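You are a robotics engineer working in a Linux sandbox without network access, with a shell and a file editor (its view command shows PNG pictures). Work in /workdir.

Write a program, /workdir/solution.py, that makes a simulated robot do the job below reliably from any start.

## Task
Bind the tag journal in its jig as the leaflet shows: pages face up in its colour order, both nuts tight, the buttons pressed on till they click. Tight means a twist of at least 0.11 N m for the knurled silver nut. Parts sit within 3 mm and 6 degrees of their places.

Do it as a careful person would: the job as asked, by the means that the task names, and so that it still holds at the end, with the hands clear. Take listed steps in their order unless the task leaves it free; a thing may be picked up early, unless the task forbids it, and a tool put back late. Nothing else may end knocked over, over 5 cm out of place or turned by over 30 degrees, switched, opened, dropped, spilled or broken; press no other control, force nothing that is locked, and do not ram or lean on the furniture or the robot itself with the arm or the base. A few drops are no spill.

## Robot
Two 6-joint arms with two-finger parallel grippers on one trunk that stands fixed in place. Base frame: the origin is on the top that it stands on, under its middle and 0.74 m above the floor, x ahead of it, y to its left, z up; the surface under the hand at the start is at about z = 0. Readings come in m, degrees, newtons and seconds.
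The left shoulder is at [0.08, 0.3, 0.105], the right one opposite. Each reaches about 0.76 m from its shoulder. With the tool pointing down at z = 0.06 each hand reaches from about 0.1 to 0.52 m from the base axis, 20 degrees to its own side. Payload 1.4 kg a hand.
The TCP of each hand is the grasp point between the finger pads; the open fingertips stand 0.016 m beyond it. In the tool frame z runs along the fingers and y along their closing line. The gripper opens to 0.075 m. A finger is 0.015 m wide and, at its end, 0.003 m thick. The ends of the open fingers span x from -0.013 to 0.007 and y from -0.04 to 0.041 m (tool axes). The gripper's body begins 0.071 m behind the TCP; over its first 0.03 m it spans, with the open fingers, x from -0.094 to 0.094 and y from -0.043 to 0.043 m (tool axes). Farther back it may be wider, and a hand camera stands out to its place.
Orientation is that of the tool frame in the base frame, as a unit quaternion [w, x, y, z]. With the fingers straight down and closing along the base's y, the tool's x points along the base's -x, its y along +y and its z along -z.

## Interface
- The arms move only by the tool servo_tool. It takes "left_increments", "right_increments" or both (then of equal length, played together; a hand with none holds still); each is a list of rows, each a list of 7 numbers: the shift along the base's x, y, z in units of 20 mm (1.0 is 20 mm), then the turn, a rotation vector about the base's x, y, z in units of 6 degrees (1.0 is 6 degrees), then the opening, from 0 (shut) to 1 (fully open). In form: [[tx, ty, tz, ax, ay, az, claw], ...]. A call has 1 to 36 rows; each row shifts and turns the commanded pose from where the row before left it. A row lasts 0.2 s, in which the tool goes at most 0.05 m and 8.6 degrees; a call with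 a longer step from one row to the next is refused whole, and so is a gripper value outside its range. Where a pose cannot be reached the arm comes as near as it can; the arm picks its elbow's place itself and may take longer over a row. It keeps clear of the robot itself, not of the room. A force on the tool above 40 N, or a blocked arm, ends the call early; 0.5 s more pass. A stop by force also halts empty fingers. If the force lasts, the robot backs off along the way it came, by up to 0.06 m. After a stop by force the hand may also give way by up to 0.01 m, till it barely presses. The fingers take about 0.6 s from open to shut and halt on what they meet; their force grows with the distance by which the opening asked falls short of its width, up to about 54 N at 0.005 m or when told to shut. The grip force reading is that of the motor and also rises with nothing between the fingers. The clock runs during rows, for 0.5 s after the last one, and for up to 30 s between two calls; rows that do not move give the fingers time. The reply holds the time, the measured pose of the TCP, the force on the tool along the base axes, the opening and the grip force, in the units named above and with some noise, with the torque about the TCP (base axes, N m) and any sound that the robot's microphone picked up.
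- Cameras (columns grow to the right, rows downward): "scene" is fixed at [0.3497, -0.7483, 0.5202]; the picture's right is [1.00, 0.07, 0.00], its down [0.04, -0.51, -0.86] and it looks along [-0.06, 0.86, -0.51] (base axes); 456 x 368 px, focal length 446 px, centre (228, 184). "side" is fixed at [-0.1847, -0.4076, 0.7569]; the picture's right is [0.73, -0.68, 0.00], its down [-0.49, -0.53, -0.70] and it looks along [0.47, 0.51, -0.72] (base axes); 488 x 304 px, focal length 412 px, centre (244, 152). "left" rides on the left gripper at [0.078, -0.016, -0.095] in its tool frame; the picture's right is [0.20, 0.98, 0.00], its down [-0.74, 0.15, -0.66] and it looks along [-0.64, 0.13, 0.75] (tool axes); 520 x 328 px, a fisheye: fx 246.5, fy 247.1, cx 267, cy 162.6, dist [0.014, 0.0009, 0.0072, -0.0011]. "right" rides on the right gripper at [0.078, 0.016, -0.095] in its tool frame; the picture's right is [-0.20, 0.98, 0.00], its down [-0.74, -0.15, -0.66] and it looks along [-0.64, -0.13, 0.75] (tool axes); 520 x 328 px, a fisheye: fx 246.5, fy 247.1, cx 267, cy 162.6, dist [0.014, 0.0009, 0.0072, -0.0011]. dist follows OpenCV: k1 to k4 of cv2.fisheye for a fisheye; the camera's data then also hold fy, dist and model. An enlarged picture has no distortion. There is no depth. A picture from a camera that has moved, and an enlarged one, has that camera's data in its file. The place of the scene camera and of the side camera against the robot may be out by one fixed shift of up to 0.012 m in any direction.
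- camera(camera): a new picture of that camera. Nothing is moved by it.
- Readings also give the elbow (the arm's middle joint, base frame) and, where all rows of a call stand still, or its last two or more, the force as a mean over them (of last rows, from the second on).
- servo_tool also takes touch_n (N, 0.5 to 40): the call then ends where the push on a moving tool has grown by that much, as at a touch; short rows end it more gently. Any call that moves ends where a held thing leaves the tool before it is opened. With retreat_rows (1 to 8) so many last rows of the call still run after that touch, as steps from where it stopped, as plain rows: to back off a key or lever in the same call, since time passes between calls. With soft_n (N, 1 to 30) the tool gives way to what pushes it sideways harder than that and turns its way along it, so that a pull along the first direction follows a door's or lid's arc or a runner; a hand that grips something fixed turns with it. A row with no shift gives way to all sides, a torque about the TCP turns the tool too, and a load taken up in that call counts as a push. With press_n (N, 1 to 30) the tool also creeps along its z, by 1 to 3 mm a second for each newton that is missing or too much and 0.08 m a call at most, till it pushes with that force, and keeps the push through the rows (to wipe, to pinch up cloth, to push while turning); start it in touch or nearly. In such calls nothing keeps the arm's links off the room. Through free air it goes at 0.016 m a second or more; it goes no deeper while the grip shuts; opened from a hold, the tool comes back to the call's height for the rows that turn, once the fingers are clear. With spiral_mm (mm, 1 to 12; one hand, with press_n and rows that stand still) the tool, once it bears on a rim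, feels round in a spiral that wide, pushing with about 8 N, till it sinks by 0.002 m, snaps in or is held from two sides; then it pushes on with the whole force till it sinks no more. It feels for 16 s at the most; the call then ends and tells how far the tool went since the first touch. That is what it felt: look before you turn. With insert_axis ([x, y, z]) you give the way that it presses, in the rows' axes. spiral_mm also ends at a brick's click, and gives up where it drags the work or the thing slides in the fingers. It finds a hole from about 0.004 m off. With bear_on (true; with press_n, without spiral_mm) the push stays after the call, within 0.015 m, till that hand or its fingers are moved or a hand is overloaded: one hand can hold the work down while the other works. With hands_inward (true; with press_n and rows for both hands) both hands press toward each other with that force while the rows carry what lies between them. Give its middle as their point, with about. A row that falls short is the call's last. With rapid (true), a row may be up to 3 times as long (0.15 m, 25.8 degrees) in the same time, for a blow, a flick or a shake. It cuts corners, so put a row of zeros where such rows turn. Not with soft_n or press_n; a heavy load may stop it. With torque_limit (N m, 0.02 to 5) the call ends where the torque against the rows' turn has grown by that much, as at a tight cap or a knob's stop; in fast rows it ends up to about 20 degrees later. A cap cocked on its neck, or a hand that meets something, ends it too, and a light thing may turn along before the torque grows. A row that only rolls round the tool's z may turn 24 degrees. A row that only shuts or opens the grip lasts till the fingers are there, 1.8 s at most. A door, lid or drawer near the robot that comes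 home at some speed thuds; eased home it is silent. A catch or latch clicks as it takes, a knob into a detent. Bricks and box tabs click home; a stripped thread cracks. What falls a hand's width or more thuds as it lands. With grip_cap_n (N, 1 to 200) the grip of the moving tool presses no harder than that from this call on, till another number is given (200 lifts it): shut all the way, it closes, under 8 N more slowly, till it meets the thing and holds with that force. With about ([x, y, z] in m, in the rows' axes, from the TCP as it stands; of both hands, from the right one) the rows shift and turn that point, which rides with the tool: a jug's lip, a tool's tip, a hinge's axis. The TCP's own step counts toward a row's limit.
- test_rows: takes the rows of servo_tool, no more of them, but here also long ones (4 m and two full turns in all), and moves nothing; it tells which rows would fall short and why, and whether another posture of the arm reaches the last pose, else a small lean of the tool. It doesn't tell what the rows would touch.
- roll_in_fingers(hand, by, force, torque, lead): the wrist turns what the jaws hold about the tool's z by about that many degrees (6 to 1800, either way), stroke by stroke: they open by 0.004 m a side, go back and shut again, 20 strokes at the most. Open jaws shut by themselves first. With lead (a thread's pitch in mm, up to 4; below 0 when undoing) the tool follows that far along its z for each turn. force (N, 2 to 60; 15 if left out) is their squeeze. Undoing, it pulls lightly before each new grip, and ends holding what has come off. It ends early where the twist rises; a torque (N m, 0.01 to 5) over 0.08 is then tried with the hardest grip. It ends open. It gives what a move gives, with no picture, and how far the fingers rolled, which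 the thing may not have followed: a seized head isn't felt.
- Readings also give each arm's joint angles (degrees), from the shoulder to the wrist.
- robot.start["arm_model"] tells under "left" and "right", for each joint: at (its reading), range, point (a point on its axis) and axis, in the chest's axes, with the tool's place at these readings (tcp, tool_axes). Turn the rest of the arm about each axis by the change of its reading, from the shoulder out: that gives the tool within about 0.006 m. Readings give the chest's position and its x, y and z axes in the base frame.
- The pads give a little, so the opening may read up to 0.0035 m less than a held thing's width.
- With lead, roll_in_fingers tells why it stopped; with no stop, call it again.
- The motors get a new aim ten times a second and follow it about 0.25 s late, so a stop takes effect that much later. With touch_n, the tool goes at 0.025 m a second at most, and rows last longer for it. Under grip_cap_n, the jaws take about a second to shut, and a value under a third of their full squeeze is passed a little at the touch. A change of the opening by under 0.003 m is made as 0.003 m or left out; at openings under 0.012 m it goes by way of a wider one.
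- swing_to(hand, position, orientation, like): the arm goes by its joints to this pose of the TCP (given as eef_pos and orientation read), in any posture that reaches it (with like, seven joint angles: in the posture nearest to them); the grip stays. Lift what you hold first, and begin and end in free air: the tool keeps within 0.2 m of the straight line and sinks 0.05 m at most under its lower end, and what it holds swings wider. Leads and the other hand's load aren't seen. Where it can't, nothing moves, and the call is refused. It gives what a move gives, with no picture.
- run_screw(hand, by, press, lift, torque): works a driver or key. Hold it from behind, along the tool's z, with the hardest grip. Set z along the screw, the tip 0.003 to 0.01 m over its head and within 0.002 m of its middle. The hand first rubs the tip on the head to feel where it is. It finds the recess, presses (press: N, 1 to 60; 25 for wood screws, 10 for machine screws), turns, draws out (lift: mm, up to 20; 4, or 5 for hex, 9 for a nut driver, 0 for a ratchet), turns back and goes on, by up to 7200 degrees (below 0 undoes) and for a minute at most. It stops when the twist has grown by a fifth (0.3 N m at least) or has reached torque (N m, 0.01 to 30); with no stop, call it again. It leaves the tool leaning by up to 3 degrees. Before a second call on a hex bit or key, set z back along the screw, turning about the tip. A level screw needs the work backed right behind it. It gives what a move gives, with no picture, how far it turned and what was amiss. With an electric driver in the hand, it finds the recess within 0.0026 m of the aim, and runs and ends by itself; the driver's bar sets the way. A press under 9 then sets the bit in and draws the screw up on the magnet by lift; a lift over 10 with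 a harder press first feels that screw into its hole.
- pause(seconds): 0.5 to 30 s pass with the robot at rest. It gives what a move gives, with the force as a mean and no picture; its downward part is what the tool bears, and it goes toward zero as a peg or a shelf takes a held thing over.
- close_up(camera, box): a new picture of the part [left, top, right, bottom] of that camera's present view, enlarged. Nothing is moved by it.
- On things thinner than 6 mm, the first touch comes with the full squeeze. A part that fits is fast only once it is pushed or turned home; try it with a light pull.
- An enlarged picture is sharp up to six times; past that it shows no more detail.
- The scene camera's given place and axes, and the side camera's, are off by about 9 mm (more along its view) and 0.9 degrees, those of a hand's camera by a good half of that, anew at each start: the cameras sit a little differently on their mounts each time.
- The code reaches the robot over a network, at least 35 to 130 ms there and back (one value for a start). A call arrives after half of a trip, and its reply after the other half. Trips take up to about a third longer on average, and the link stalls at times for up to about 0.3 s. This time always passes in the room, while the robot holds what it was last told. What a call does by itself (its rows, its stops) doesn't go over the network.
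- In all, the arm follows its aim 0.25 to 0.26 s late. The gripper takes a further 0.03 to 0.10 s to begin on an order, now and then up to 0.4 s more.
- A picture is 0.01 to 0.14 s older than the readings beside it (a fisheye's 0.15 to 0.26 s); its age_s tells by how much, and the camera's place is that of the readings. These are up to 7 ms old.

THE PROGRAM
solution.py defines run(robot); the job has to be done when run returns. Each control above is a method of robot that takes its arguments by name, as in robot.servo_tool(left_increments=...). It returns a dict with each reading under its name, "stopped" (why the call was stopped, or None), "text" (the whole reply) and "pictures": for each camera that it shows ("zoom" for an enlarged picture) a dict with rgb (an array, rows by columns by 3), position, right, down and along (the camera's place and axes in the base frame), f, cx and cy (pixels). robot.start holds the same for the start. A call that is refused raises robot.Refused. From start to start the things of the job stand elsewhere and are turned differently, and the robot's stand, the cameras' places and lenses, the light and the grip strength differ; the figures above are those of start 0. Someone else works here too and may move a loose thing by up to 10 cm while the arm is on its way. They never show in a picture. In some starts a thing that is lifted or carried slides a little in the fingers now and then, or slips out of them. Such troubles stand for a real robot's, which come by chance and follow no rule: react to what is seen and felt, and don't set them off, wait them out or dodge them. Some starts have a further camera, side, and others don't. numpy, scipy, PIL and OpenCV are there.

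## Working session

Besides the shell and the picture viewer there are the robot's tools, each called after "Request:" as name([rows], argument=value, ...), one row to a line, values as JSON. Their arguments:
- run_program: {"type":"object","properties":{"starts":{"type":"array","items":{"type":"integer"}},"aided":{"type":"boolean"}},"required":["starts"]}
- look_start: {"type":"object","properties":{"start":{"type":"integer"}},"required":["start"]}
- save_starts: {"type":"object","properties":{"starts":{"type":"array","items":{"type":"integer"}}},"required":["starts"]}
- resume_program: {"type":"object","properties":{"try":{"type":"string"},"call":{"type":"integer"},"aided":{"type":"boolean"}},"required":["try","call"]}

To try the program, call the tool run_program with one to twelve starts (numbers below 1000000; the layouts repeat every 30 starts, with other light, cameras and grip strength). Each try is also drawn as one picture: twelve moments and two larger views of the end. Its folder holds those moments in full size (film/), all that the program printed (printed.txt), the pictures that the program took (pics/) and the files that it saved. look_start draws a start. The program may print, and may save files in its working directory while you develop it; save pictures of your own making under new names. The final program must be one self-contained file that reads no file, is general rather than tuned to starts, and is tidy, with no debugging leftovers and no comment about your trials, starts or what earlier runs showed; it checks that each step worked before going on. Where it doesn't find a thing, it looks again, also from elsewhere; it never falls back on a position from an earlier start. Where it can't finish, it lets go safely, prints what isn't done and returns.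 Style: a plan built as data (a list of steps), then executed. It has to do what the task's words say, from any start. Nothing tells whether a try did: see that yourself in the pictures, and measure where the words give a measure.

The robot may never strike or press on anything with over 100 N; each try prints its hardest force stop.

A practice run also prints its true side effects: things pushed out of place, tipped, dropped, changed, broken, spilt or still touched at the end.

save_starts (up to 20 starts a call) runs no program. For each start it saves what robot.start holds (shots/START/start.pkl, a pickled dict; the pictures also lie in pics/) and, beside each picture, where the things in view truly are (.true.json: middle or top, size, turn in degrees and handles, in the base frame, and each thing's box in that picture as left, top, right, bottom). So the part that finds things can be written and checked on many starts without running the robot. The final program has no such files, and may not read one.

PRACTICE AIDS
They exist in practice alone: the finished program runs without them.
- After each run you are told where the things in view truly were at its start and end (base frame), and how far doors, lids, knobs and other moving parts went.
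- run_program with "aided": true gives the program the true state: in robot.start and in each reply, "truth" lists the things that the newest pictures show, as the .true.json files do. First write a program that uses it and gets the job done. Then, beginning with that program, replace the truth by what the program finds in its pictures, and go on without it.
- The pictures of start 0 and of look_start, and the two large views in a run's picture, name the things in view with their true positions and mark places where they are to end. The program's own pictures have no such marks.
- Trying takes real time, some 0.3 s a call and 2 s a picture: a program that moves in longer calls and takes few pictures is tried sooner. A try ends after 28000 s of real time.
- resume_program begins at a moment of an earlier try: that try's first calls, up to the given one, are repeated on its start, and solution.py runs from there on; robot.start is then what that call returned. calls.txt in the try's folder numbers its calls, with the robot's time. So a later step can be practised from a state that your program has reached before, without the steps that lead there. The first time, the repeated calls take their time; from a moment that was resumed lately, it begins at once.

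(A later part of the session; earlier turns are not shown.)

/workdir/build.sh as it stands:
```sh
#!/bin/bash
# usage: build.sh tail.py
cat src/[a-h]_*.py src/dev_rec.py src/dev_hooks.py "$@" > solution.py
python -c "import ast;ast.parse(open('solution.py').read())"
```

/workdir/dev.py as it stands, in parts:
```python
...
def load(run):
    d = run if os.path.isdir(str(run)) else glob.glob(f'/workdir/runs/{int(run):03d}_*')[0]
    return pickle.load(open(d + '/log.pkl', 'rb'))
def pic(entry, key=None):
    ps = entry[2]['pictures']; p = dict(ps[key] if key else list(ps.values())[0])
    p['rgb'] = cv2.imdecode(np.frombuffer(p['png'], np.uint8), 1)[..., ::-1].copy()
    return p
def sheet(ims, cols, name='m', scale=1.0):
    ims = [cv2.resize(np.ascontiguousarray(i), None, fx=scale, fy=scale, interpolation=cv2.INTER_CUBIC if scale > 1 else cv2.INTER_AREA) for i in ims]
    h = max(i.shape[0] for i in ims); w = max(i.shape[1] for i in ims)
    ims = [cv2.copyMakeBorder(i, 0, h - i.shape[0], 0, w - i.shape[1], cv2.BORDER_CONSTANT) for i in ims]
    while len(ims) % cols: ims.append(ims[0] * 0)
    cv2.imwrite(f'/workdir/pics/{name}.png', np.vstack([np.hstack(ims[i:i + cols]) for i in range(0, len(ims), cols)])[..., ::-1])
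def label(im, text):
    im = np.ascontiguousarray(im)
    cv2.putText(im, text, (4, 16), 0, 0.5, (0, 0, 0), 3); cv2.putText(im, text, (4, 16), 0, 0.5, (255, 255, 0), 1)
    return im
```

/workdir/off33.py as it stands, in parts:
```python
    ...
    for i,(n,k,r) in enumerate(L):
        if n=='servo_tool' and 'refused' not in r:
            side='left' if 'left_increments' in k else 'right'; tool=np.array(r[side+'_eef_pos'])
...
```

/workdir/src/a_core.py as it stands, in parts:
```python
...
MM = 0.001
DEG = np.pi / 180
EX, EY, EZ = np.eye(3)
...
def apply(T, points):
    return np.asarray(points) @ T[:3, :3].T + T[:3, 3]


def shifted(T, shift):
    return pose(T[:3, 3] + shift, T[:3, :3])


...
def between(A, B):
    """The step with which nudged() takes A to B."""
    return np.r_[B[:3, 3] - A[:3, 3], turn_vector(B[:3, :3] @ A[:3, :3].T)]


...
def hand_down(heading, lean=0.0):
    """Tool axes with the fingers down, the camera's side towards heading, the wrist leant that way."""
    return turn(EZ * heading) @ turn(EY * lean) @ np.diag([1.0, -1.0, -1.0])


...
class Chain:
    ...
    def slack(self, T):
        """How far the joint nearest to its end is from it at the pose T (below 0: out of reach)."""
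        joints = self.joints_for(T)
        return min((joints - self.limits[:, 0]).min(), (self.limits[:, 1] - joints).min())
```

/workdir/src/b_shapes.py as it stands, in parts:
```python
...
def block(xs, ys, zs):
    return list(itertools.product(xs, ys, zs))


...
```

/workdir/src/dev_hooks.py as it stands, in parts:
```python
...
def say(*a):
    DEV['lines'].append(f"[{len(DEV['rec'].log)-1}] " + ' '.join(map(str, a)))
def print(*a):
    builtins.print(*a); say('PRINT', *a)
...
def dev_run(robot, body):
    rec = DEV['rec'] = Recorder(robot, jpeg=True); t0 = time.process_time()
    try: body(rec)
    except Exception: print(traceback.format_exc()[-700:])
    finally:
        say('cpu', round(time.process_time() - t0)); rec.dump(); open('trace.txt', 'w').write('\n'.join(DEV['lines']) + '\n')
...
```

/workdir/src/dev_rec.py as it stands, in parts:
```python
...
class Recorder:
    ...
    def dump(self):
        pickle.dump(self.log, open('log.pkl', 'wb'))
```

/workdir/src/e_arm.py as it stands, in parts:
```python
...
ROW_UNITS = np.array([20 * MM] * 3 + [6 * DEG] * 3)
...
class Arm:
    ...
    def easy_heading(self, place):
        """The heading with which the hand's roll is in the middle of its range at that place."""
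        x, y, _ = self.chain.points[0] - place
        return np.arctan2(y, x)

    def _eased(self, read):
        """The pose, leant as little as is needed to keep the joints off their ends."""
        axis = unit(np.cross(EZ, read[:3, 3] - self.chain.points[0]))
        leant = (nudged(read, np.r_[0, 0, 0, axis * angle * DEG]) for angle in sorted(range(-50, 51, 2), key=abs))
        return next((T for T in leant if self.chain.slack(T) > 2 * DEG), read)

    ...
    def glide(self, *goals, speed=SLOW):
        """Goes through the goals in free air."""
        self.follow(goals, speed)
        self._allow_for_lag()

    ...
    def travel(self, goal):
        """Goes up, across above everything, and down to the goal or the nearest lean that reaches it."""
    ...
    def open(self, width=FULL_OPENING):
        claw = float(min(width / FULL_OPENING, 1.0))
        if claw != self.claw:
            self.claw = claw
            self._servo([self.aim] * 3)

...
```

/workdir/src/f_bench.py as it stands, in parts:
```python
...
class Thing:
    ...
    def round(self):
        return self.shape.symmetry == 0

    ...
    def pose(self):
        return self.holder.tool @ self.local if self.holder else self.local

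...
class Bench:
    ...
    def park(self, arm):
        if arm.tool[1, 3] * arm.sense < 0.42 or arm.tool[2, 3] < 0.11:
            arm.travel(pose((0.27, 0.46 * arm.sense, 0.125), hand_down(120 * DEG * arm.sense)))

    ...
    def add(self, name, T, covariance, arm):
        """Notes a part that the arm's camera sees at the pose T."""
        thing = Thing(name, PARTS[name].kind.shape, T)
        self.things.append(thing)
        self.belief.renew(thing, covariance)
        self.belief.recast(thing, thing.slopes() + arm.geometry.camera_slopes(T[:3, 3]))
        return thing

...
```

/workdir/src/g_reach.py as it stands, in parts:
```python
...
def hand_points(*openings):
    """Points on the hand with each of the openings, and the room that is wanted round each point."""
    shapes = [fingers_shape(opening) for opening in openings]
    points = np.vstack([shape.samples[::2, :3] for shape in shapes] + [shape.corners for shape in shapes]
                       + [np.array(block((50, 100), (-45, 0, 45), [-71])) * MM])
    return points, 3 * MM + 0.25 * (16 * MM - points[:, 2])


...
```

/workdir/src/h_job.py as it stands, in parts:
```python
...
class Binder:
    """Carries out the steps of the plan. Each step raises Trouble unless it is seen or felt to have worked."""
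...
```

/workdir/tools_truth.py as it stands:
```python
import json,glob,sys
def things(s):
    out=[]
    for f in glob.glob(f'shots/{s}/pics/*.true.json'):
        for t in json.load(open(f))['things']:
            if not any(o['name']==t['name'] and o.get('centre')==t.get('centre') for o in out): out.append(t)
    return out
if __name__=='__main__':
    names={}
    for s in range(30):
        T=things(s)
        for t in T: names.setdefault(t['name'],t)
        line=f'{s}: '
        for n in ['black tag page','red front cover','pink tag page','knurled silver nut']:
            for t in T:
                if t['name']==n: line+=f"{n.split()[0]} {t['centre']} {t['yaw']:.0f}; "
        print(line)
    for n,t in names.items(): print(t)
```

```bash
cd /workdir
./tr.py 25 750..790 -w 150 | grep -v servo; cat show.py | head -40; cat lib.py; ./show.py 25 756 758 763 764 147 609 -c 3
```

```text
== runs/025_start0
[750] PECK cream page 6 [-0.0 0.0] [2.3 3.6 58.1 -0.2 -0.5 0.3] [1.4 4.9 47.6] 1 False
[752] PECK cream page 12 [0.8 -0.5] [3.8 3.5 57.9 -0.3 -0.6 0.4] [2.9 4.1 47.5] 1 False
[756] obs l cream page False q56/41/57 sh0.59 chi21/9/1 [-0.1 3.4 -3.1 1.6 0.1 -0.3] at [347.9 33.9 23.6] T[4,2,20] y-89 t21
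[758] obs l cream page False q44/40 sh0.72 chi17/8 [-0.3 3.4 -3.2 0.8 -0.7 0.1] at [347.9 33.9 23.6] T[4,2,20] y-89 t21
[759] TROUBLE in _confirm the cream page is not seen in its place
[759] PRINT thread the cream page on the posts: the cream page is not seen in its place
[765] identify None [434.6 -141.7 15.8] [0.79] 
[770] identify None [329.9 199.9 30.8] [0.73] 
[775] identify None [436.6 -142.9 13.0] [0.81] 
[776] identify None [326.0 296.3 41.4] [0.55] 
[779] identify None [435.4 -139.5 14.5] [0.82] 
[780] identify None [422.8 -143.8 30.6] [0.84] 
[781] identify None [532.2 -231.4 16.5] [0.53] 
[789] identify None [433.3 -140.5 16.7] [0.82] 
[790] identify None [426.0 -142.5 30.2] [0.76] 
#!/usr/bin/env python
# show.py RUN idx... [-c cols] [-s scale] [-raw]: pictures of a recorded run with the fits drawn on
from dev import *
a=sys.argv[1:]; opt=lambda k,d:(float(a[a.index(k)+1]) if k in a else d)
run=a[0] if os.path.isdir(a[0]) else (glob.glob(f"runs/{int(a[0].split(':')[0]):03d}_start{a[0].split(':')[1]}") if ':' in a[0] else glob.glob(f'runs/{int(a[0]):03d}_*'))[0]
L=load(run); k=opt('-s',1); ims=[]
for t in a[1:]:
    if t.startswith('-'): break
    lo,hi=(map(int,t.split('..')) if '..' in t else (int(t),int(t)))
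    for i in range(lo,min(hi+1,len(L))):
        if not L[i][2]['pictures']: continue
        im=cv2.resize(pic(L[i])['rgb'],None,fx=k,fy=k,interpolation=cv2.INTER_CUBIC if k>1 else cv2.INTER_AREA); N=[n for n in L[i][2].get('notes',[]) if 'px' in n]
        if '-best' in a and N: N=[max(N,key=lambda n:n['q'])]
        if '-raw' not in a:
            for n in N:
                for (x,y),s in zip((n['px'].astype(float)+.5)*k-.5,n['sure']): cv2.circle(im,(int(x*8),int(y*8)),7,((0,255,0) if n['q']>.7 else (255,0,0)) if s else (0,120,255),-1,cv2.LINE_AA,3)
        ims.append(label(im,f"{i} "+' '.join(f"{n['q']:.2f}" for n in N[:6])))
sheet(ims,int(min(opt('-c',3),len(ims))))
# offline access to the solution's parts
import glob
from dev import *
from tools_truth import things as true_things
for f in sorted(glob.glob('/workdir/src/[a-h]_*.py')): exec(compile(open(f).read(), f, 'exec'))
def start_of(s): return pickle.load(open(f'/workdir/shots/{s}/start.pkl','rb'))
def chains(s):
    st=start_of(s); return {k:Chain(st['arm_model'][k],np.array(st['chest position'])) for k in('left','right')}
import io, zlib
class _Un(pickle.Unpickler):
    def persistent_load(self, p): return None
    def find_class(self, m, n): return globals()[n] if n in ('Binder','Bench','Arm','Thing','Shape','Belief','Geometry','Chain','Picture','Hands') else super().find_class(m, n)
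def state(run, call=None):
    d = run if os.path.isdir(str(run)) else glob.glob(f'/workdir/runs/{int(run):03d}_*')[0]
    S = pickle.load(open(d + '/states.pkl', 'rb')); return _Un(io.BytesIO(zlib.decompress(S[call or max(S)][1]))).load()
def view_of(b, entry):
    arm = b.bench.arms[entry[1]['camera'] == 'right']; p = Picture(pic(entry))
    arm.geometry.follow(p.read @ inverse(arm.geometry.drawn_mount)); return View(p, arm.geometry.camera, [])
def ortho(v, x0, x1, y0, y1, z, k=2):
    X, Y = np.meshgrid(np.arange(x0, x1, 1 / k), np.arange(y1, y0, -1 / k)); im = sampled(v.picture.rgb, v.project(np.dstack([X, Y, X * 0 + z]) * MM)).copy()
    for x in range(x0, x1, 20):
        for y in range(y1, y0, -20): cv2.circle(im, (int((x - x0) * k), int((y1 - y) * k)), 1, (0, 0, 255), -1)
    return im
```

View /workdir/pics/m.png

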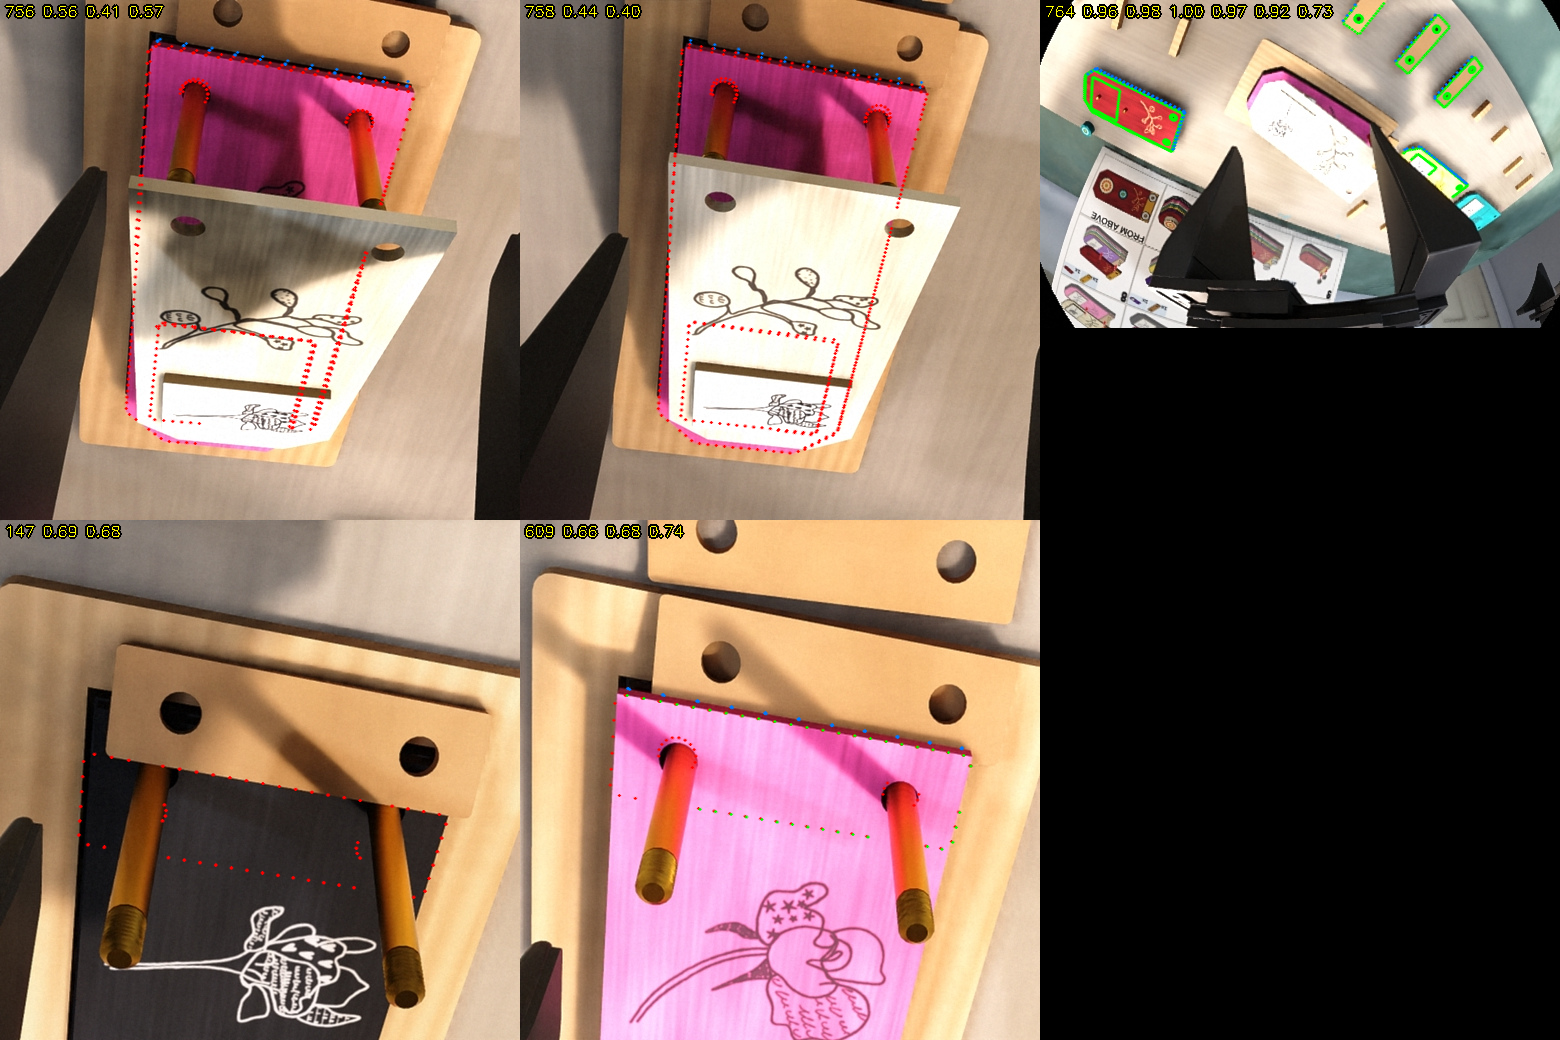

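```bash
cd /workdir && ./tr.py 24:2 760..775 -w 330 | grep -v 'obs\|identify' | cut -c1-330; python - <<'E'
import pickle
L=pickle.load(open('/workdir/runs/024_start2/log.pkl','rb'))
seen=set()
for n,k,r in L:
    for l in r.get('text','').split('\n'):
        if 'out of reach' in l and l[:120] not in seen and len(seen)<3: seen.add(l[:120]); print(l[:600])
E
cat off30.py tools_truth.py
```

```text
[760] servo r 13 tool [169.6 -130.5 120.8] lag [-0.4 -0.5 0.7] F [-2 -2 -1] Mz 0.05 op 74.9 0.0
[762] WAY nut [132.6 -257.6 8.1] [1.1 -3.2 56.9] right cost 80 z [-0.8 -1.7 -57.0] x [-0.1 1.0] op 24 
[763] servo r 27 tool [151.1 -235.8 114.3] lag [0.0 0.0 0.0] F [1 -1 1] Mz 0.04 op 74.9 0.1 right hand out of reach, approached as far as the arm can: row 16 (row 16: the arm would m
[764] servo r 3 tool [150.8 -235.7 114.3] lag [-0.2 0.1 0.0] F [1 -1 2] Mz 0.03 op 74.9 0.0
[765] servo r 15 tool [150.8 -235.7 114.3] lag [0.0 0.0 0.0] F [1 0 1] Mz 0.04 op 74.9 0.1 right hand out of reach, approached as far as the arm can: row 3 (row 3: the arm would mee
[766] servo r 3 tool [150.8 -235.7 114.2] lag [-0.1 0.0 -0.1] F [1 0 1] Mz 0.04 op 74.9 0.1
[767] servo r 15 tool [150.2 -234.6 113.5] lag [0.0 0.0 0.0] F [2 0 2] Mz 0.04 op 74.9 0.1 right hand out of reach, approached as far as the arm can: row 3 (row 3: the arm would mee
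[768] servo r 3 tool [150.1 -234.6 113.5] lag [-0.1 0.0 0.0] F [2 -1 2] Mz 0.02 op 74.9 0.1
[768] PRINT set on the second nut: the right arm did not get where it was to go
[769] servo l 7 tool [269.7 459.6 125.2] lag [0.0 -0.2 0.0] F [0 0 0] Mz -0.01 op 25.9 0.0
[770] servo r 7 tool [150.0 -234.6 113.4] lag [-0.1 -0.0 -0.1] F [1 -1 1] Mz 0.06 op 74.9 0.0
[770] WAY nut [132.6 -257.6 8.1] [1.1 -3.2 56.9] right cost 80 z [-0.8 -1.7 -57.0] x [-0.1 1.0] op 24 
[771] servo r 15 tool [149.9 -234.8 113.3] lag [0.0 0.0 0.0] F [1 -1 0] Mz 0.05 op 74.9 0.1 right hand out of reach, approached as far as the arm can: row 3 (row 3: the arm would mee
[772] servo r 3 tool [149.9 -234.8 113.3] lag [0.0 0.0 0.0] F [0 0 0] Mz 0.05 op 74.9 0.1
[773] servo r 15 tool [149.9 -234.8 113.3] lag [0.0 0.0 0.0] F [0 0 1] Mz 0.05 op 74.9 0.2 right hand out of reach, approached as far as the arm can: row 3 (row 3: the arm would mee
[774] servo r 3 tool [149.9 -234.8 113.3] lag [0.0 0.0 0.0] F [1 0 0] Mz 0.03 op 74.9 0.0
[775] servo r 15 tool [149.9 -234.8 113.3] lag [0.0 0.0 0.0] F [1 0 1] Mz 0.06 op 74.9 0.0 right hand out of reach, approached as far as the arm can: row 3 (row 3: the arm would mee
right hand out of reach, approached as far as the arm can: row 16 (row 16: the arm would meet the robot's body; short by 0.005 m and 4.0 degrees)
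right hand out of reach, approached as far as the arm can: row 3 (row 3: the arm would meet the robot's body; short by 0.006 m and 4.0 degrees)
# offline: planner on the true layouts
from lib import *
import time, types
NAMES={'black tag page':'black page','pink tag page':'pink page','cream tag page':'cream page','teal tag page':'teal page','yellow tag page':'yellow page','purple tag page':'purple page','red front cover':'red cover','brown spacer strip':'spacer','brass binding bar':'brass bar','knurled silver nut':'nut','large cream button':'cream button','small teal button':'teal button'}
REL={'black page':[(0,0)],'teal page':[(.095,0)],'purple page':[(.19,0)],'yellow page':[(.095,-.15)],'cream page':[(.19,-.15)],'pink page':[(.095,-.49)],'red cover':[(.19,-.49)],'spacer':[(-.01,-.115-.056*k) for k in range(6)],'brass bar':[(-.01,-.475)]}
def world(s):
    b=Binder(types.SimpleNamespace(start=start_of(s))); B=b.bench; T=true_things(s)
    bl=np.array([t for t in T if t['name']=='black tag page'][0]['centre'])
    B.things.append(Thing('jig',FRAME,flat_pose(bl[0]+.105,bl[1]-.263,.013,np.pi/2)))
    for n,ps in REL.items():
        for x,y in ps:
            k=PARTS[n].kind; th=Thing(n,k.shape,flat_pose(bl[0]+x,bl[1]+y+(.0535 if k.shape.symmetry==1 else 0),.017,np.pi/2)); th.levelled=True; B.things.append(th)
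            B.stands.append((TAG_STANDS if k.shape.symmetry==1 else STRIP_STAND,th.pose))
    for t in T:
        n=NAMES[t['name']]; k=PARTS[n].kind
        if k.shape.symmetry==0: B.things.append(Thing(n,k.shape,pose(t['centre'],turn(EY*t['tilt']*DEG*np.sign(t['centre'][0]-.3)))@pose(-k.shape.middle)))
    return b
if __name__=='__main__':
  for s in map(int,sys.argv[1:]):
    b=world(s); B=b.bench; jig=B.jig; out=[]; t0=time.time(); pile=0
    def do(th,seat,lift):
        for k in range(3):
            try: r,rest=b.planner.way(th,seat,lift)
            except Trouble as e: out.append(f'!!{th.name}{th.middle}'); return
            if r.cost>20 or rest is not None: out.append(f"{th.name[:8]}:{r.arm.side[0]}{r.cost:.0f}/{slant(r.start):.0f}"+(f'>({rest[0,3]:.2f},{rest[1,3]:.2f})' if rest is not None else ''))
            if rest is None: break
            th.local=rest
        th.local=seat; th.fitted=True
    for n in LAYERS:
        th=min([t for t in B.named(n) if t.loose],key=lambda t:-t.pose[1,3]); do(th,raised(jig.pose,pile+.003),.06-pile); th.local=raised(jig.pose,pile); pile+=th.kind.height
    for th,y in zip(B.named('nut'),(.018,-.018)): do(th,jig.pose@pose((0,y,.044)),.02)
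    for n in STUD_X:
        for th in B.named(n): do(th,jig.pose@pose((STUD_X[n]*MM,0,.037)),.02)
    print(s,f'{time.time()-t0:.0f}s',*out)
import json,glob,sys
def things(s):
    out=[]
    for f in glob.glob(f'shots/{s}/pics/*.true.json'):
        for t in json.load(open(f))['things']:
            if not any(o['name']==t['name'] and o.get('centre')==t.get('centre') for o in out): out.append(t)
    return out
if __name__=='__main__':
    names={}
    for s in range(30):
        T=things(s)
        for t in T: names.setdefault(t['name'],t)
        line=f'{s}: '
        for n in ['black tag page','red front cover','pink tag page','knurled silver nut']:
            for t in T:
                if t['name']==n: line+=f"{n.split()[0]} {t['centre']} {t['yaw']:.0f}; "
        print(line)
    for n,t in names.items(): print(t)
```

```bash
cd /workdir && for s in 0 1 2; do grep -B1 SEATED runs/024_start$s/trace.txt | grep obs | sed -E 's/ +/ /g; s/\] obs (.) /] \1 /; s/True //; s/chi.*//' | tr '\n' ';'; echo; done
```

```text
[110] l black page q88/66/66 sh0.85 ;[139] l spacer q95 sh0.66 ;[176] r pink page q100 sh0.58 ;[213] l spacer q91 sh0.74 ;[249] l cream page q92 sh0.89 ;[286] l spacer q71/79 sh0.62 ;[362] l teal page q92 sh0.88 ;[397] l spacer q95 sh0.72 ;[432] l yellow page q91 sh0.89 ;[469] l spacer q93/80/68 sh0.26 ;[517] l purple page q92 sh0.92 ;[553] l spacer q97 sh0.68 ;[582] r red cover q100 sh0.51 ;[609] r brass bar q93 sh0.58 ;[654] l nut q94 sh1.00 ;[828] l nut q95 sh1.00 ;
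[119] r black page q94 sh0.56 ;[149] r spacer q93 sh0.73 ;[177] r pink page q100 sh0.53 ;[205] r spacer q92 sh0.59 ;[233] r cream page q99 sh0.58 ;[263] r spacer q96 sh0.59 ;[336] r teal page q100 sh0.54 ;[364] r spacer q96 sh0.60 ;[394] r yellow page q99 sh0.50 ;[422] r spacer q98 sh0.70 ;[472] r purple page q99 sh0.55 ;[509] r spacer q76/77/87 sh0.65 ;[565] r red cover q100 sh0.53 ;[596] r brass bar q95 sh0.75 ;[644] r nut q99 sh1.00 ;[822] r nut q93 sh1.00 ;
[115] l black page q68/69/70 sh0.88 ;[151] l spacer q98 sh0.65 ;[188] r pink page q100 sh0.54 ;[218] l spacer q100 sh0.65 ;[247] l cream page q90 sh0.84 ;[282] l spacer q97 sh0.72 ;[317] l teal page q92 sh0.89 ;[346] r spacer q95 sh0.67 ;[376] l yellow page q91 sh0.87 ;[405] r spacer q92 sh0.58 ;[435] l purple page q92 sh0.90 ;[467] r spacer q98 sh0.71 ;[495] r red cover q100 sh0.51 ;[525] r brass bar q99 sh0.65 ;[573] l nut q98 sh1.00 ;
```

```bash
cd /workdir && python - <<'E'
from dev import *
ims=[]
for s,idx in ((0,(110,286,469)),(1,(509,)),(2,(115,376))):
    L=load(f'runs/024_start{s}')
    for i in idx:
        im=pic(L[i])['rgb'].copy(); N=[n for n in L[i][2].get('notes',[]) if 'px' in n]; n=max(N,key=lambda n:n['q'])
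        for (x,y),su in zip(n['px'].astype(float),n['sure']): cv2.circle(im,(int(x*8),int(y*8)),9,(0,255,0) if su else (0,120,255),-1,cv2.LINE_AA,3)
        ims.append(label(cv2.resize(im,None,fx=.8,fy=.8,interpolation=cv2.INTER_AREA),f"{s}:{i} {n['q']:.2f}"))
sheet(ims,3)
E
python - <<'E'
import sys; sys.path.insert(0,'/workdir')
import os; os.chdir('/workdir')
from tools_truth import things
import numpy as np
for s in range(30):
    o=[]
    for t in things(s):
        if 'nut' in t['name'] or 'button' in t['name']:
            c=np.array(t['centre']); r=min(np.hypot(c[0]-.06,c[1]-.3),np.hypot(c[0]-.06,c[1]+.3))
            if r<.19 or np.hypot(*c[:2])<.13 or r>.42: o.append(f"{t['name'].split()[1][:3]}({c[0]:.3f},{c[1]:.3f}) r{r:.2f} p{np.hypot(*c[:2]):.2f}")
    print(s,len([t for t in things(s) if 'nut' in t['name']]),len([t for t in things(s) if 'button' in t['name']]),*o,end=' | ')
E
```

```text
0 2 0 sil(0.110,0.001) r0.30 p0.11 sil(0.065,-0.100) r0.20 p0.12 | 1 2 0 | 2 2 0 sil(0.132,-0.256) r0.08 p0.29 | 3 2 0 sil(0.109,-0.183) r0.13 p0.21 | 4 2 0 sil(0.219,-0.362) r0.17 p0.42 | 5 2 0 sil(0.194,-0.262) r0.14 p0.33 | 6 2 0 | 7 2 0 sil(0.173,-0.160) r0.18 p0.24 | 8 2 0 sil(0.218,-0.368) r0.17 p0.43 | 9 2 0 | 10 2 0 | 11 2 0 | 12 2 0 sil(0.146,-0.164) r0.16 p0.22 | 13 2 0 | 14 2 0 sil(0.119,-0.124) r0.19 p0.17 | 15 2 0 | 16 0 2 tea(0.399,-0.587) r0.44 p0.71 | 17 1 1 sil(0.188,-0.404) r0.16 p0.45 | 18 2 0 sil(0.204,-0.244) r0.15 p0.32 | 19 2 0 sil(0.140,-0.220) r0.11 p0.26 sil(0.196,-0.240) r0.15 p0.31 | 20 2 0 | 21 2 0 sil(0.215,-0.255) r0.16 p0.33 | 22 2 0 | 23 2 0 sil(0.167,-0.301) r0.11 p0.34 | 24 2 0 sil(0.169,-0.196) r0.15 p0.26 | 25 2 0 | 26 2 0 sil(0.118,-0.038) r0.27 p0.12 | 27 2 0 sil(0.163,-0.219) r0.13 p0.27 sil(0.189,-0.337) r0.13 p0.39 | 28 2 0 | 29 2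 0 | 
```

View /workdir/pics/m.png

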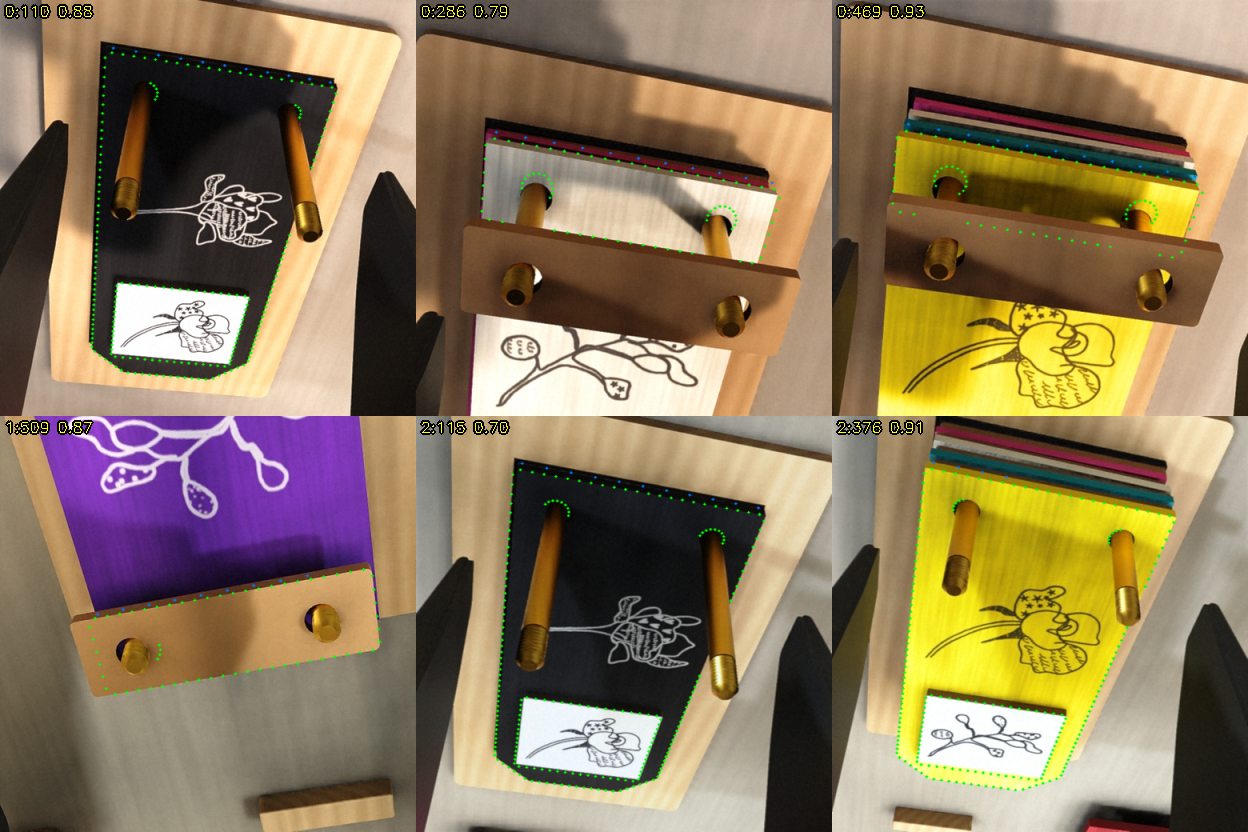

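```bash
cd /workdir
cat > /tmp/exp_probe.py <<'E'

def _probe(robot):
    b = Binder(robot); B = b.bench; rng = np.random.default_rng(0); out = []
    def test(arm, T, via):
        path = [arm.aim, via, T]
        rows = [(between(a, c) / ROW_UNITS).tolist() + [0.45] for a, c in zip(path, path[1:])]
        try: r = robot.test_rows(**{arm.side + '_increments': rows})
        except robot.Refused as e: say('refused', e); return
        out.append((arm.side, T, r['text'], r['wall'])); pickle.dump(out, open('probe.pkl', 'wb'))
    def batch(arm, centre, rs, az, n):
        k = 0; t0 = time.time()
        for _ in range(5000):
            a = rng.uniform(*az) * DEG; d = np.array([np.cos(a), np.sin(a), 0])
            p = np.r_[centre, rng.choice([.018, .05, .1])] + d * rng.uniform(*rs)
            T = pose(p, hand_down(arm.easy_heading(p) + rng.uniform(-112, 112) * DEG, rng.choice([0, rng.uniform(-40, 40)]) * DEG))
            if arm.chain.slack(T) < 3 * DEG: continue
            test(arm, T, arm._eased(shifted(T, d * .08 + EZ * .02))); k += 1
            if k >= n or time.time() - t0 > 240: break
    L, R = B.arms
    B.park(L); R.open(.034); L.open(.034); R.travel(pose((.27, -.2, .11), hand_down(R.easy_heading(np.array([.27, -.2, 0])))))
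    batch(R, (.06, -.3), (.07, .17), (0, 60), 200)
    R.travel(pose((.2, -.08, .11), hand_down(R.easy_heading(np.array([.2, -.08, 0])))))
    batch(R, (0, 0), (.07, .14), (-80, 20), 100)
    B.park(R); L.travel(pose((.22, -.1, .11), hand_down(L.easy_heading(np.array([.22, -.1, 0])), 20 * DEG)))
    batch(L, (.06, -.3), (.07, .13), (10, 90), 60)
def run(robot): dev_run(robot, _probe)
E
./build.sh /tmp/exp_probe.py; ./tr.py 24:2 0..90 735..762 -g 'identify|servo . [1-9][0-9]' -w 75 | cut -c1-70 | paste - - | column -t -s$'\t'
```

```text
bash: column: command not found
```

Request:
run_program(starts=[2])

```text
start 2: the program ran to its end; ended at 48 s after 368 calls; force stops 0; side effects: none; picture: runs/026_start2/film.png
truly, at the start (base frame, m): black tag page middle [0.243, 0.245, 0.02], turned -90.0 degrees; brown spacer strip middle [0.233, 0.13, 0.019], turned -90.0 degrees; pink tag page middle [0.338, -0.245, 0.02], turned -90.0 degrees; brown spacer strip middle [0.233, 0.074, 0.019], turned -90.0 degrees; cream tag page middle [0.433, 0.095, 0.02], turned -90.0 degrees; brown spacer strip middle [0.233, 0.018, 0.019], turned -90.0 degrees; teal tag page middle [0.338, 0.245, 0.02], turned -90.0 degrees; brown spacer strip middle [0.233, -0.038, 0.019], turned -90.0 degrees; yellow tag page middle [0.338, 0.095, 0.02], turned -90.0 degrees; brown spacer strip middle [0.233, -0.094, 0.019], turned -90.0 degrees; purple tag page middle [0.433, 0.245, 0.02], turned -90.0 degrees; brown spacer strip middle [0.233, -0.15, 0.019], turned -90.0 degrees; red front cover middle [0.433, -0.245, 0.022], turned -90.0 degrees; brass binding bar middle [0.233, -0.23, 0.019], turned -90.0 degrees; knurled silver nut middle [0.164, -0.076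, 0.006], turned -64.0 degrees; knurled silver nut middle [0.132, -0.256, 0.006], turned -108.0 degrees
truly, at the end (base frame, m): black tag page middle [0.243, 0.245, 0.02], turned -90.0 degrees; brown spacer strip middle [0.233, 0.13, 0.019], turned -90.0 degrees; pink tag page middle [0.338, -0.245, 0.02], turned -90.0 degrees; brown spacer strip middle [0.233, 0.074, 0.019], turned -90.0 degrees; cream tag page middle [0.433, 0.095, 0.02], turned -90.0 degrees; brown spacer strip middle [0.233, 0.018, 0.019], turned -90.0 degrees; teal tag page middle [0.338, 0.245, 0.02], turned -90.0 degrees; brown spacer strip middle [0.233, -0.038, 0.019], turned -90.0 degrees; yellow tag page middle [0.338, 0.095, 0.02], turned -90.0 degrees; brown spacer strip middle [0.233, -0.094, 0.019], turned -90.0 degrees; purple tag page middle [0.433, 0.245, 0.02], turned -90.0 degrees; brown spacer strip middle [0.233, -0.15, 0.019], turned -90.0 degrees; red front cover middle [0.433, -0.245, 0.022], turned -90.0 degrees; brass binding bar middle [0.233, -0.23, 0.019], turned -90.0 degrees; knurled silver nut middle [0.164, -0.076, 0.006], turned -64.0 degrees; knurled silver nut middle [0.132, -0.256, 0.006], turned -108.0 degrees
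```

```bash
cd /workdir && cat > off35.py <<'E'
from lib import *
import re,collections
P=pickle.load(open('runs/026_start2/probe.pkl','rb'))
L=load('runs/026_start2'); print('servo wall',[round(r['wall'],1) for n,k,r in L if n=='servo_tool'],'test',np.median([p[3] for p in P]))
c=collections.Counter(re.sub(r'[-\d.]{3,}','#',p[2])[:150] for p in P)
for k,v in c.most_common(6): print(v,repr(k))
def meets(t): return 'would meet' in t
pts=np.vstack([hand_points(.034)[0], np.array(block((50,100),(-45,0,45),[-120]))*MM])
for name,sl,c in (('own',slice(0,200),(.06,-.3)),('pole',slice(200,300),(0,0)),('other',slice(300,360),(.06,-.3))):
    R=[]
    for side,T,t,w in P[sl]:
        d=np.linalg.norm(apply(T,pts)[:,:2]-c,axis=1).min(); ax=np.linalg.norm(apply(T,np.array([-.044,0,-.14]))[:2]-c)
        R.append((round(d*1e3),meets(t)))
    R.sort(); print(name,' '.join(f"{d}{'X'*m}" for d,m in R))
E
python off35.py; ./tr.py 24:2 0..90 735..762 -g 'identify|servo . [1-9][0-9]' -w 75 | cut -c1-62 | sed 's/identify //' | paste - - -
```

```text
servo wall [2.6, 0.8, 0.9, 1.7, 1.6, 3.5, 4.4, 0.7] test 0.09325206279754639
186 'every row is in reach'
112 "right hand would fall short: row 2 (row 2: the arm would meet the robot's body; short by # m and # degrees; no clear posture reaches the last pose fro"
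28 "left hand would fall short: row 2 (row 2: the arm would meet the robot's body; short by # m and # degrees; no clear posture reaches the last pose from"
17 'left hand would fall short: row 2 (row 2: the arm would meet the other arm; short by # m and # degrees; no clear posture reaches the last pose from he'
5 "right hand would fall short: row 1, 2 (row 1: the arm would meet the robot's body; short by # m and # degrees; no clear posture reaches the last pose "
4 "right hand would fall short: row 1, 2 (row 1: the arm would meet the robot's body; short by # m and # degrees; another posture of the arm reaches the "
own 2X 3X 6X 6X 6X 6X 7X 8 9X 9X 10 10X 10X 11X 12X 13X 13X 13X 13X 14X 14X 14X 14X 15X 15X 15X 15X 16X 17 17X 18 18 18 18X 18X 18X 18X 19X 19X 19X 20 20X 20X 21 21X 21X 21X 21X 22 23 23X 23X 23X 23X 24 24X 26X 26X 27X 28X 29 30X 30X 30X 31 31 31X 32 32 32X 32X 32X 33X 33X 33X 34 34 34X 35 35X 35X 36X 37X 37X 37X 38 39X 39X 39X 39X 41 41X 41X 42X 43 43 43 44 44 44 45 45 46 46X 46X 47 47 48 48 49X 50 51 51X 52 53 53 54 54 54X 56 56 56 57 57 57 57X 58X 61 62 62 62 62 63 63 64 64 65 66 66 66 66 67 67 67 68 71 71 71 71 71 72 73 73 73 75 75 78 78 79 81 81 82 86 87 88 88 89 89 89 92 92 93 95 95 96 96 96 96 97 97 99 100 102 102 103 103 104 104 105 107 108 108 108 108 108 108 110 111 112 112
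pole 3X 6 9 9 9X 10X 11 11 11X 11X 12 13X 13X 13X 14 14X 14X 14X 15 15 15X 15X 15X 17 17X 17X 18X 18X 19 19 19 19X 20 20X 20X 20X 21X 21X 22 23 23 23X 24X 26 26X 26X 27X 28 28X 29 30X 30X 31 31X 32 32 32X 33 33X 34 35 35 36 36X 37 38 38 39 39X 41 42 44 44X 46 47 48 49 49X 50 52 52 53 54 54 60 60 61X 62 62 62 66 68X 68X 69 69X 70 75 83 83X 103
other 7X 12X 14X 17X 17X 18X 19X 19X 21X 22X 22X 27 28X 31X 31X 32X 32X 33X 34X 36X 36X 37X 39X 40X 40X 41X 43X 45X 45X 46X 46X 48X 48X 48X 48X 49 49 49 49X 50X 51X 51X 51X 52X 52X 53X 57X 57X 58 59 61 64X 65 67 68X 69X 71 72X 78X 105
[1] servo r 21 tool [269.2 -459.7 125.1] lag [-0.8 0.3 0.0] F 	[2] servo l 30 tool [299.0 240.5 119.1] lag [-1.0 0.5 -0.9] F 	[4] teal page [345.5 290.1 21.1] [0.92, 0.92] T[-5,8,
[5] yellow page [337.9 138.2 18.7] [0.93, 0.93] T[3,8	[6] black page [250.4 294.7 18.2] [0.9, 0.89] T[-5,3,	[7] None [447.3 280.8 15.6] [0.53] 
[8] None [443.4 284.5 19.4] [1.0] 	[9] None [436.0 243.7 6.5] [0.61, 0.56, 0.52] 	[10] None [472.0 207.7 6.5] [0.7, 0.69, 0.45] 
[11] None [428.0 287.7 6.5] [0.62, 0.61, 0.6] 	[12] None [430.0 209.7 6.5] [0.64, 0.37, 0.36] 	[13] None [470.0 249.7 6.5] [0.73, 0.72, 0.51] 
[14] servo l 14 tool [301.4 109.2 118.7] lag [1.5 -0.9 -1.3] F	[16] jig [340.7 -30.0 17.0] [0.96, 0.96] 	[17] cream page [430.5 137.8 12.6] [0.94, 0.93] T[4,1
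[18] spacer [226.8 120.9 14.0] [1.0, 1.0, 1.0] T[5,8,	[19] spacer [226.2 64.0 13.7] [1.0, 1.0, 1.0] T[6,8,0	[20] None [452.4 195.6 6.5] [0.63, 0.62, 0.56] 
[21] None [456.4 223.6 6.5] [0.51, 0.5, 0.47] 	[22] None [436.4 205.6 6.5] [0.72, 0.71, 0.61] 	[23] None [418.4 191.6 6.5] [0.49, 0.48, 0.45] 
[24] None [252.4 7.6 6.5] [0.71, 0.6, 0.59] 	[25] servo l 12 tool [269.9 -8.4 121.5] lag [-0.2 1.8 1.5] F [	[27] spacer [224.5 9.9 15.6] [1.0, 1.0, 1.0] T[8,7,0]
[28] spacer [224.0 -46.1 15.0] [1.0, 1.0, 1.0] T[8,7,	[29] nut [160.2 -79.4 6.5] [0.91, 0.89, 0.25] T[6,2,-	[30] None [250.2 -103.4 6.5] [0.61, 0.55, 0.52] 
[31] servo l 18 tool [172.1 128.6 118.4] lag [2.0 -1.1 -1.7] F	[33] spacer [229.6 -100.8 12.5] [0.95, 0.95, 0.95] T[	[34] servo l 29 tool [298.4 369.7 120.3] lag [-1.7 -0.4 0.2] F
[36] None [97.2 342.8 6.5] [0.73, 0.66, 0.52] 	[37] servo l 14 tool [270.5 461.0 124.9] lag [0.7 1.0 0.1] F [	[38] servo r 15 tool [300.9 -240.5 119.4] lag [0.9 -0.5 -0.6] 
[40] pink page [337.2 -193.7 17.1] [0.94, 0.94] T[0,1	[41] None [433.4 -192.0 17.3] [0.79] 	[42] red cover [433.3 -192.0 15.9] [0.98, 0.98] T[0,1
[43] None [232.9 -230.9 15.0] [1.0, 1.0] 	[44] nut [138.1 -259.9 6.5] [0.76, 0.76, 0.75] T[5,1,	[45] None [256.1 -229.9 6.5] [0.66, 0.64, 0.59] 
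[46] None [484.1 -355.9 6.5] [0.72, 0.72, 0.72] 	[47] None [206.1 -227.9 6.5] [0.5, 0.49, 0.48] 	[48] servo r 14 tool [300.0 -109.4 119.9] lag [0.1 0.5 -0.1] F
[50] spacer [232.5 -152.4 15.4] [1.0, 1.0, 1.0] T[0,3	[51] servo r 12 tool [269.0 7.7 119.5] lag [-1.0 -2.3 -0.5] F 	[53] servo r 18 tool [170.3 -128.5 121.2] lag [0.3 1.4 1.2] F 
[55] brass bar [237.8 -235.0 13.3] [1.0, 1.0] T[-2,2,	[56] servo r 29 tool [299.8 -370.1 119.6] lag [-0.0 0.0 -0.3] 	[58] teal button [485.8 -357.4 7.0] [0.94, 0.94, 0.94
[59] servo r 19 tool [299.0 -399.5 120.5] lag [-0.9 0.4 0.5] F	[61] None [355.9 -467.7 7.0] [0.43, 0.29, 0.28] 	[62] servo r 30 tool [279.6 -430.2 120.3] lag [-0.5 -0.2 0.4] 
[64] cream button [377.9 -478.0 7.0] [1.0, 1.0, 1.0] 	[65] servo r 14 tool [261.3 -552.2 119.9] lag [1.3 -2.3 -0.1] 	[67] servo r 26 tool [400.8 -449.2 121.0] lag [0.8 0.8 0.9] F 
[69] servo r 16 tool [419.2 -278.3 118.4] lag [-0.7 1.6 -1.5] 	[71] servo r 16 tool [399.3 -98.5 123.3] lag [-0.3 1.6 2.6] F 	[73] servo r 15 tool [238.3 -219.3 119.2] lag [-1.7 0.9 -0.8] 
[75] servo r 17 tool [202.0 -20.7 119.3] lag [1.9 -0.8 -0.8] F	[78] servo r 40 tool [139.3 -100.6 119.3] lag [-0.7 -0.8 -0.5]	[81] servo r 54 tool [159.3 -500.3 120.3] lag [-1.0 -0.1 0.3] 
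[83] servo r 15 tool [359.9 -580.6 120.8] lag [0.3 -1.0 0.1] F	[85] servo l 18 tool [299.6 399.9 120.5] lag [-0.3 -0.1 0.5] F	[87] purple page [434.3 294.4 13.2] [0.89, 0.87] T[2,
[88] servo l 26 tool [239.5 296.4 88.2] lag [-0.7 -0.3 1.5] F 	[735] servo r 33 tool [137.2 -261.3 76.1] lag [-0.3 -0.0 2.2] 	[739] servo r 22 tool [211.4 -202.9 117.4] lag [-0.5 0.4 -2.6]
[742] None [322.9 -281.8 6.5] [0.58, 0.5, 0.46] 	[743] None [322.9 -213.8 6.5] [0.77, 0.68, 0.46] 	[744] None [222.9 -231.8 6.5] [0.65, 0.64, 0.49] 
[745] None [220.9 -149.8 6.5] [0.55, 0.54, 0.47] 	[746] None [218.9 -95.8 6.5] [0.72, 0.44, 0.41] 	[747] None [216.9 -39.8 6.5] [0.59, 0.57, 0.42] 
[748] servo r 26 tool [234.0 -344.2 122.3] lag [1.0 2.3 0.9] F	[750] None [320.9 -283.2 6.5] [0.55, 0.54, 0.42] 	[751] None [218.9 -233.2 6.5] [0.75, 0.37, 0.36] 
[752] servo r 26 tool [211.9 -204.8 119.6] lag [-0.1 -1.6 -0.4	[754] None [320.8 -280.9 6.5] [0.54, 0.47, 0.46] 	[755] None [322.8 -214.9 6.5] [0.64, 0.62, 0.5] 
[756] None [222.8 -230.9 6.5] [0.63, 0.62, 0.51] 	[757] None [220.8 -150.9 6.5] [0.54, 0.47, 0.46] 	[758] None [218.8 -38.9 6.5] [0.58, 0.43, 0.39] 
[759] None [218.8 -96.9 6.5] [0.7, 0.41, 0.4] 	[760] servo r 13 tool [169.6 -130.5 120.8] lag [-0.4 -0.5 0.7]	[762] nut [132.0 -255.9 6.5] [0.95, 0.94] T[-1,2,-2] 
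```

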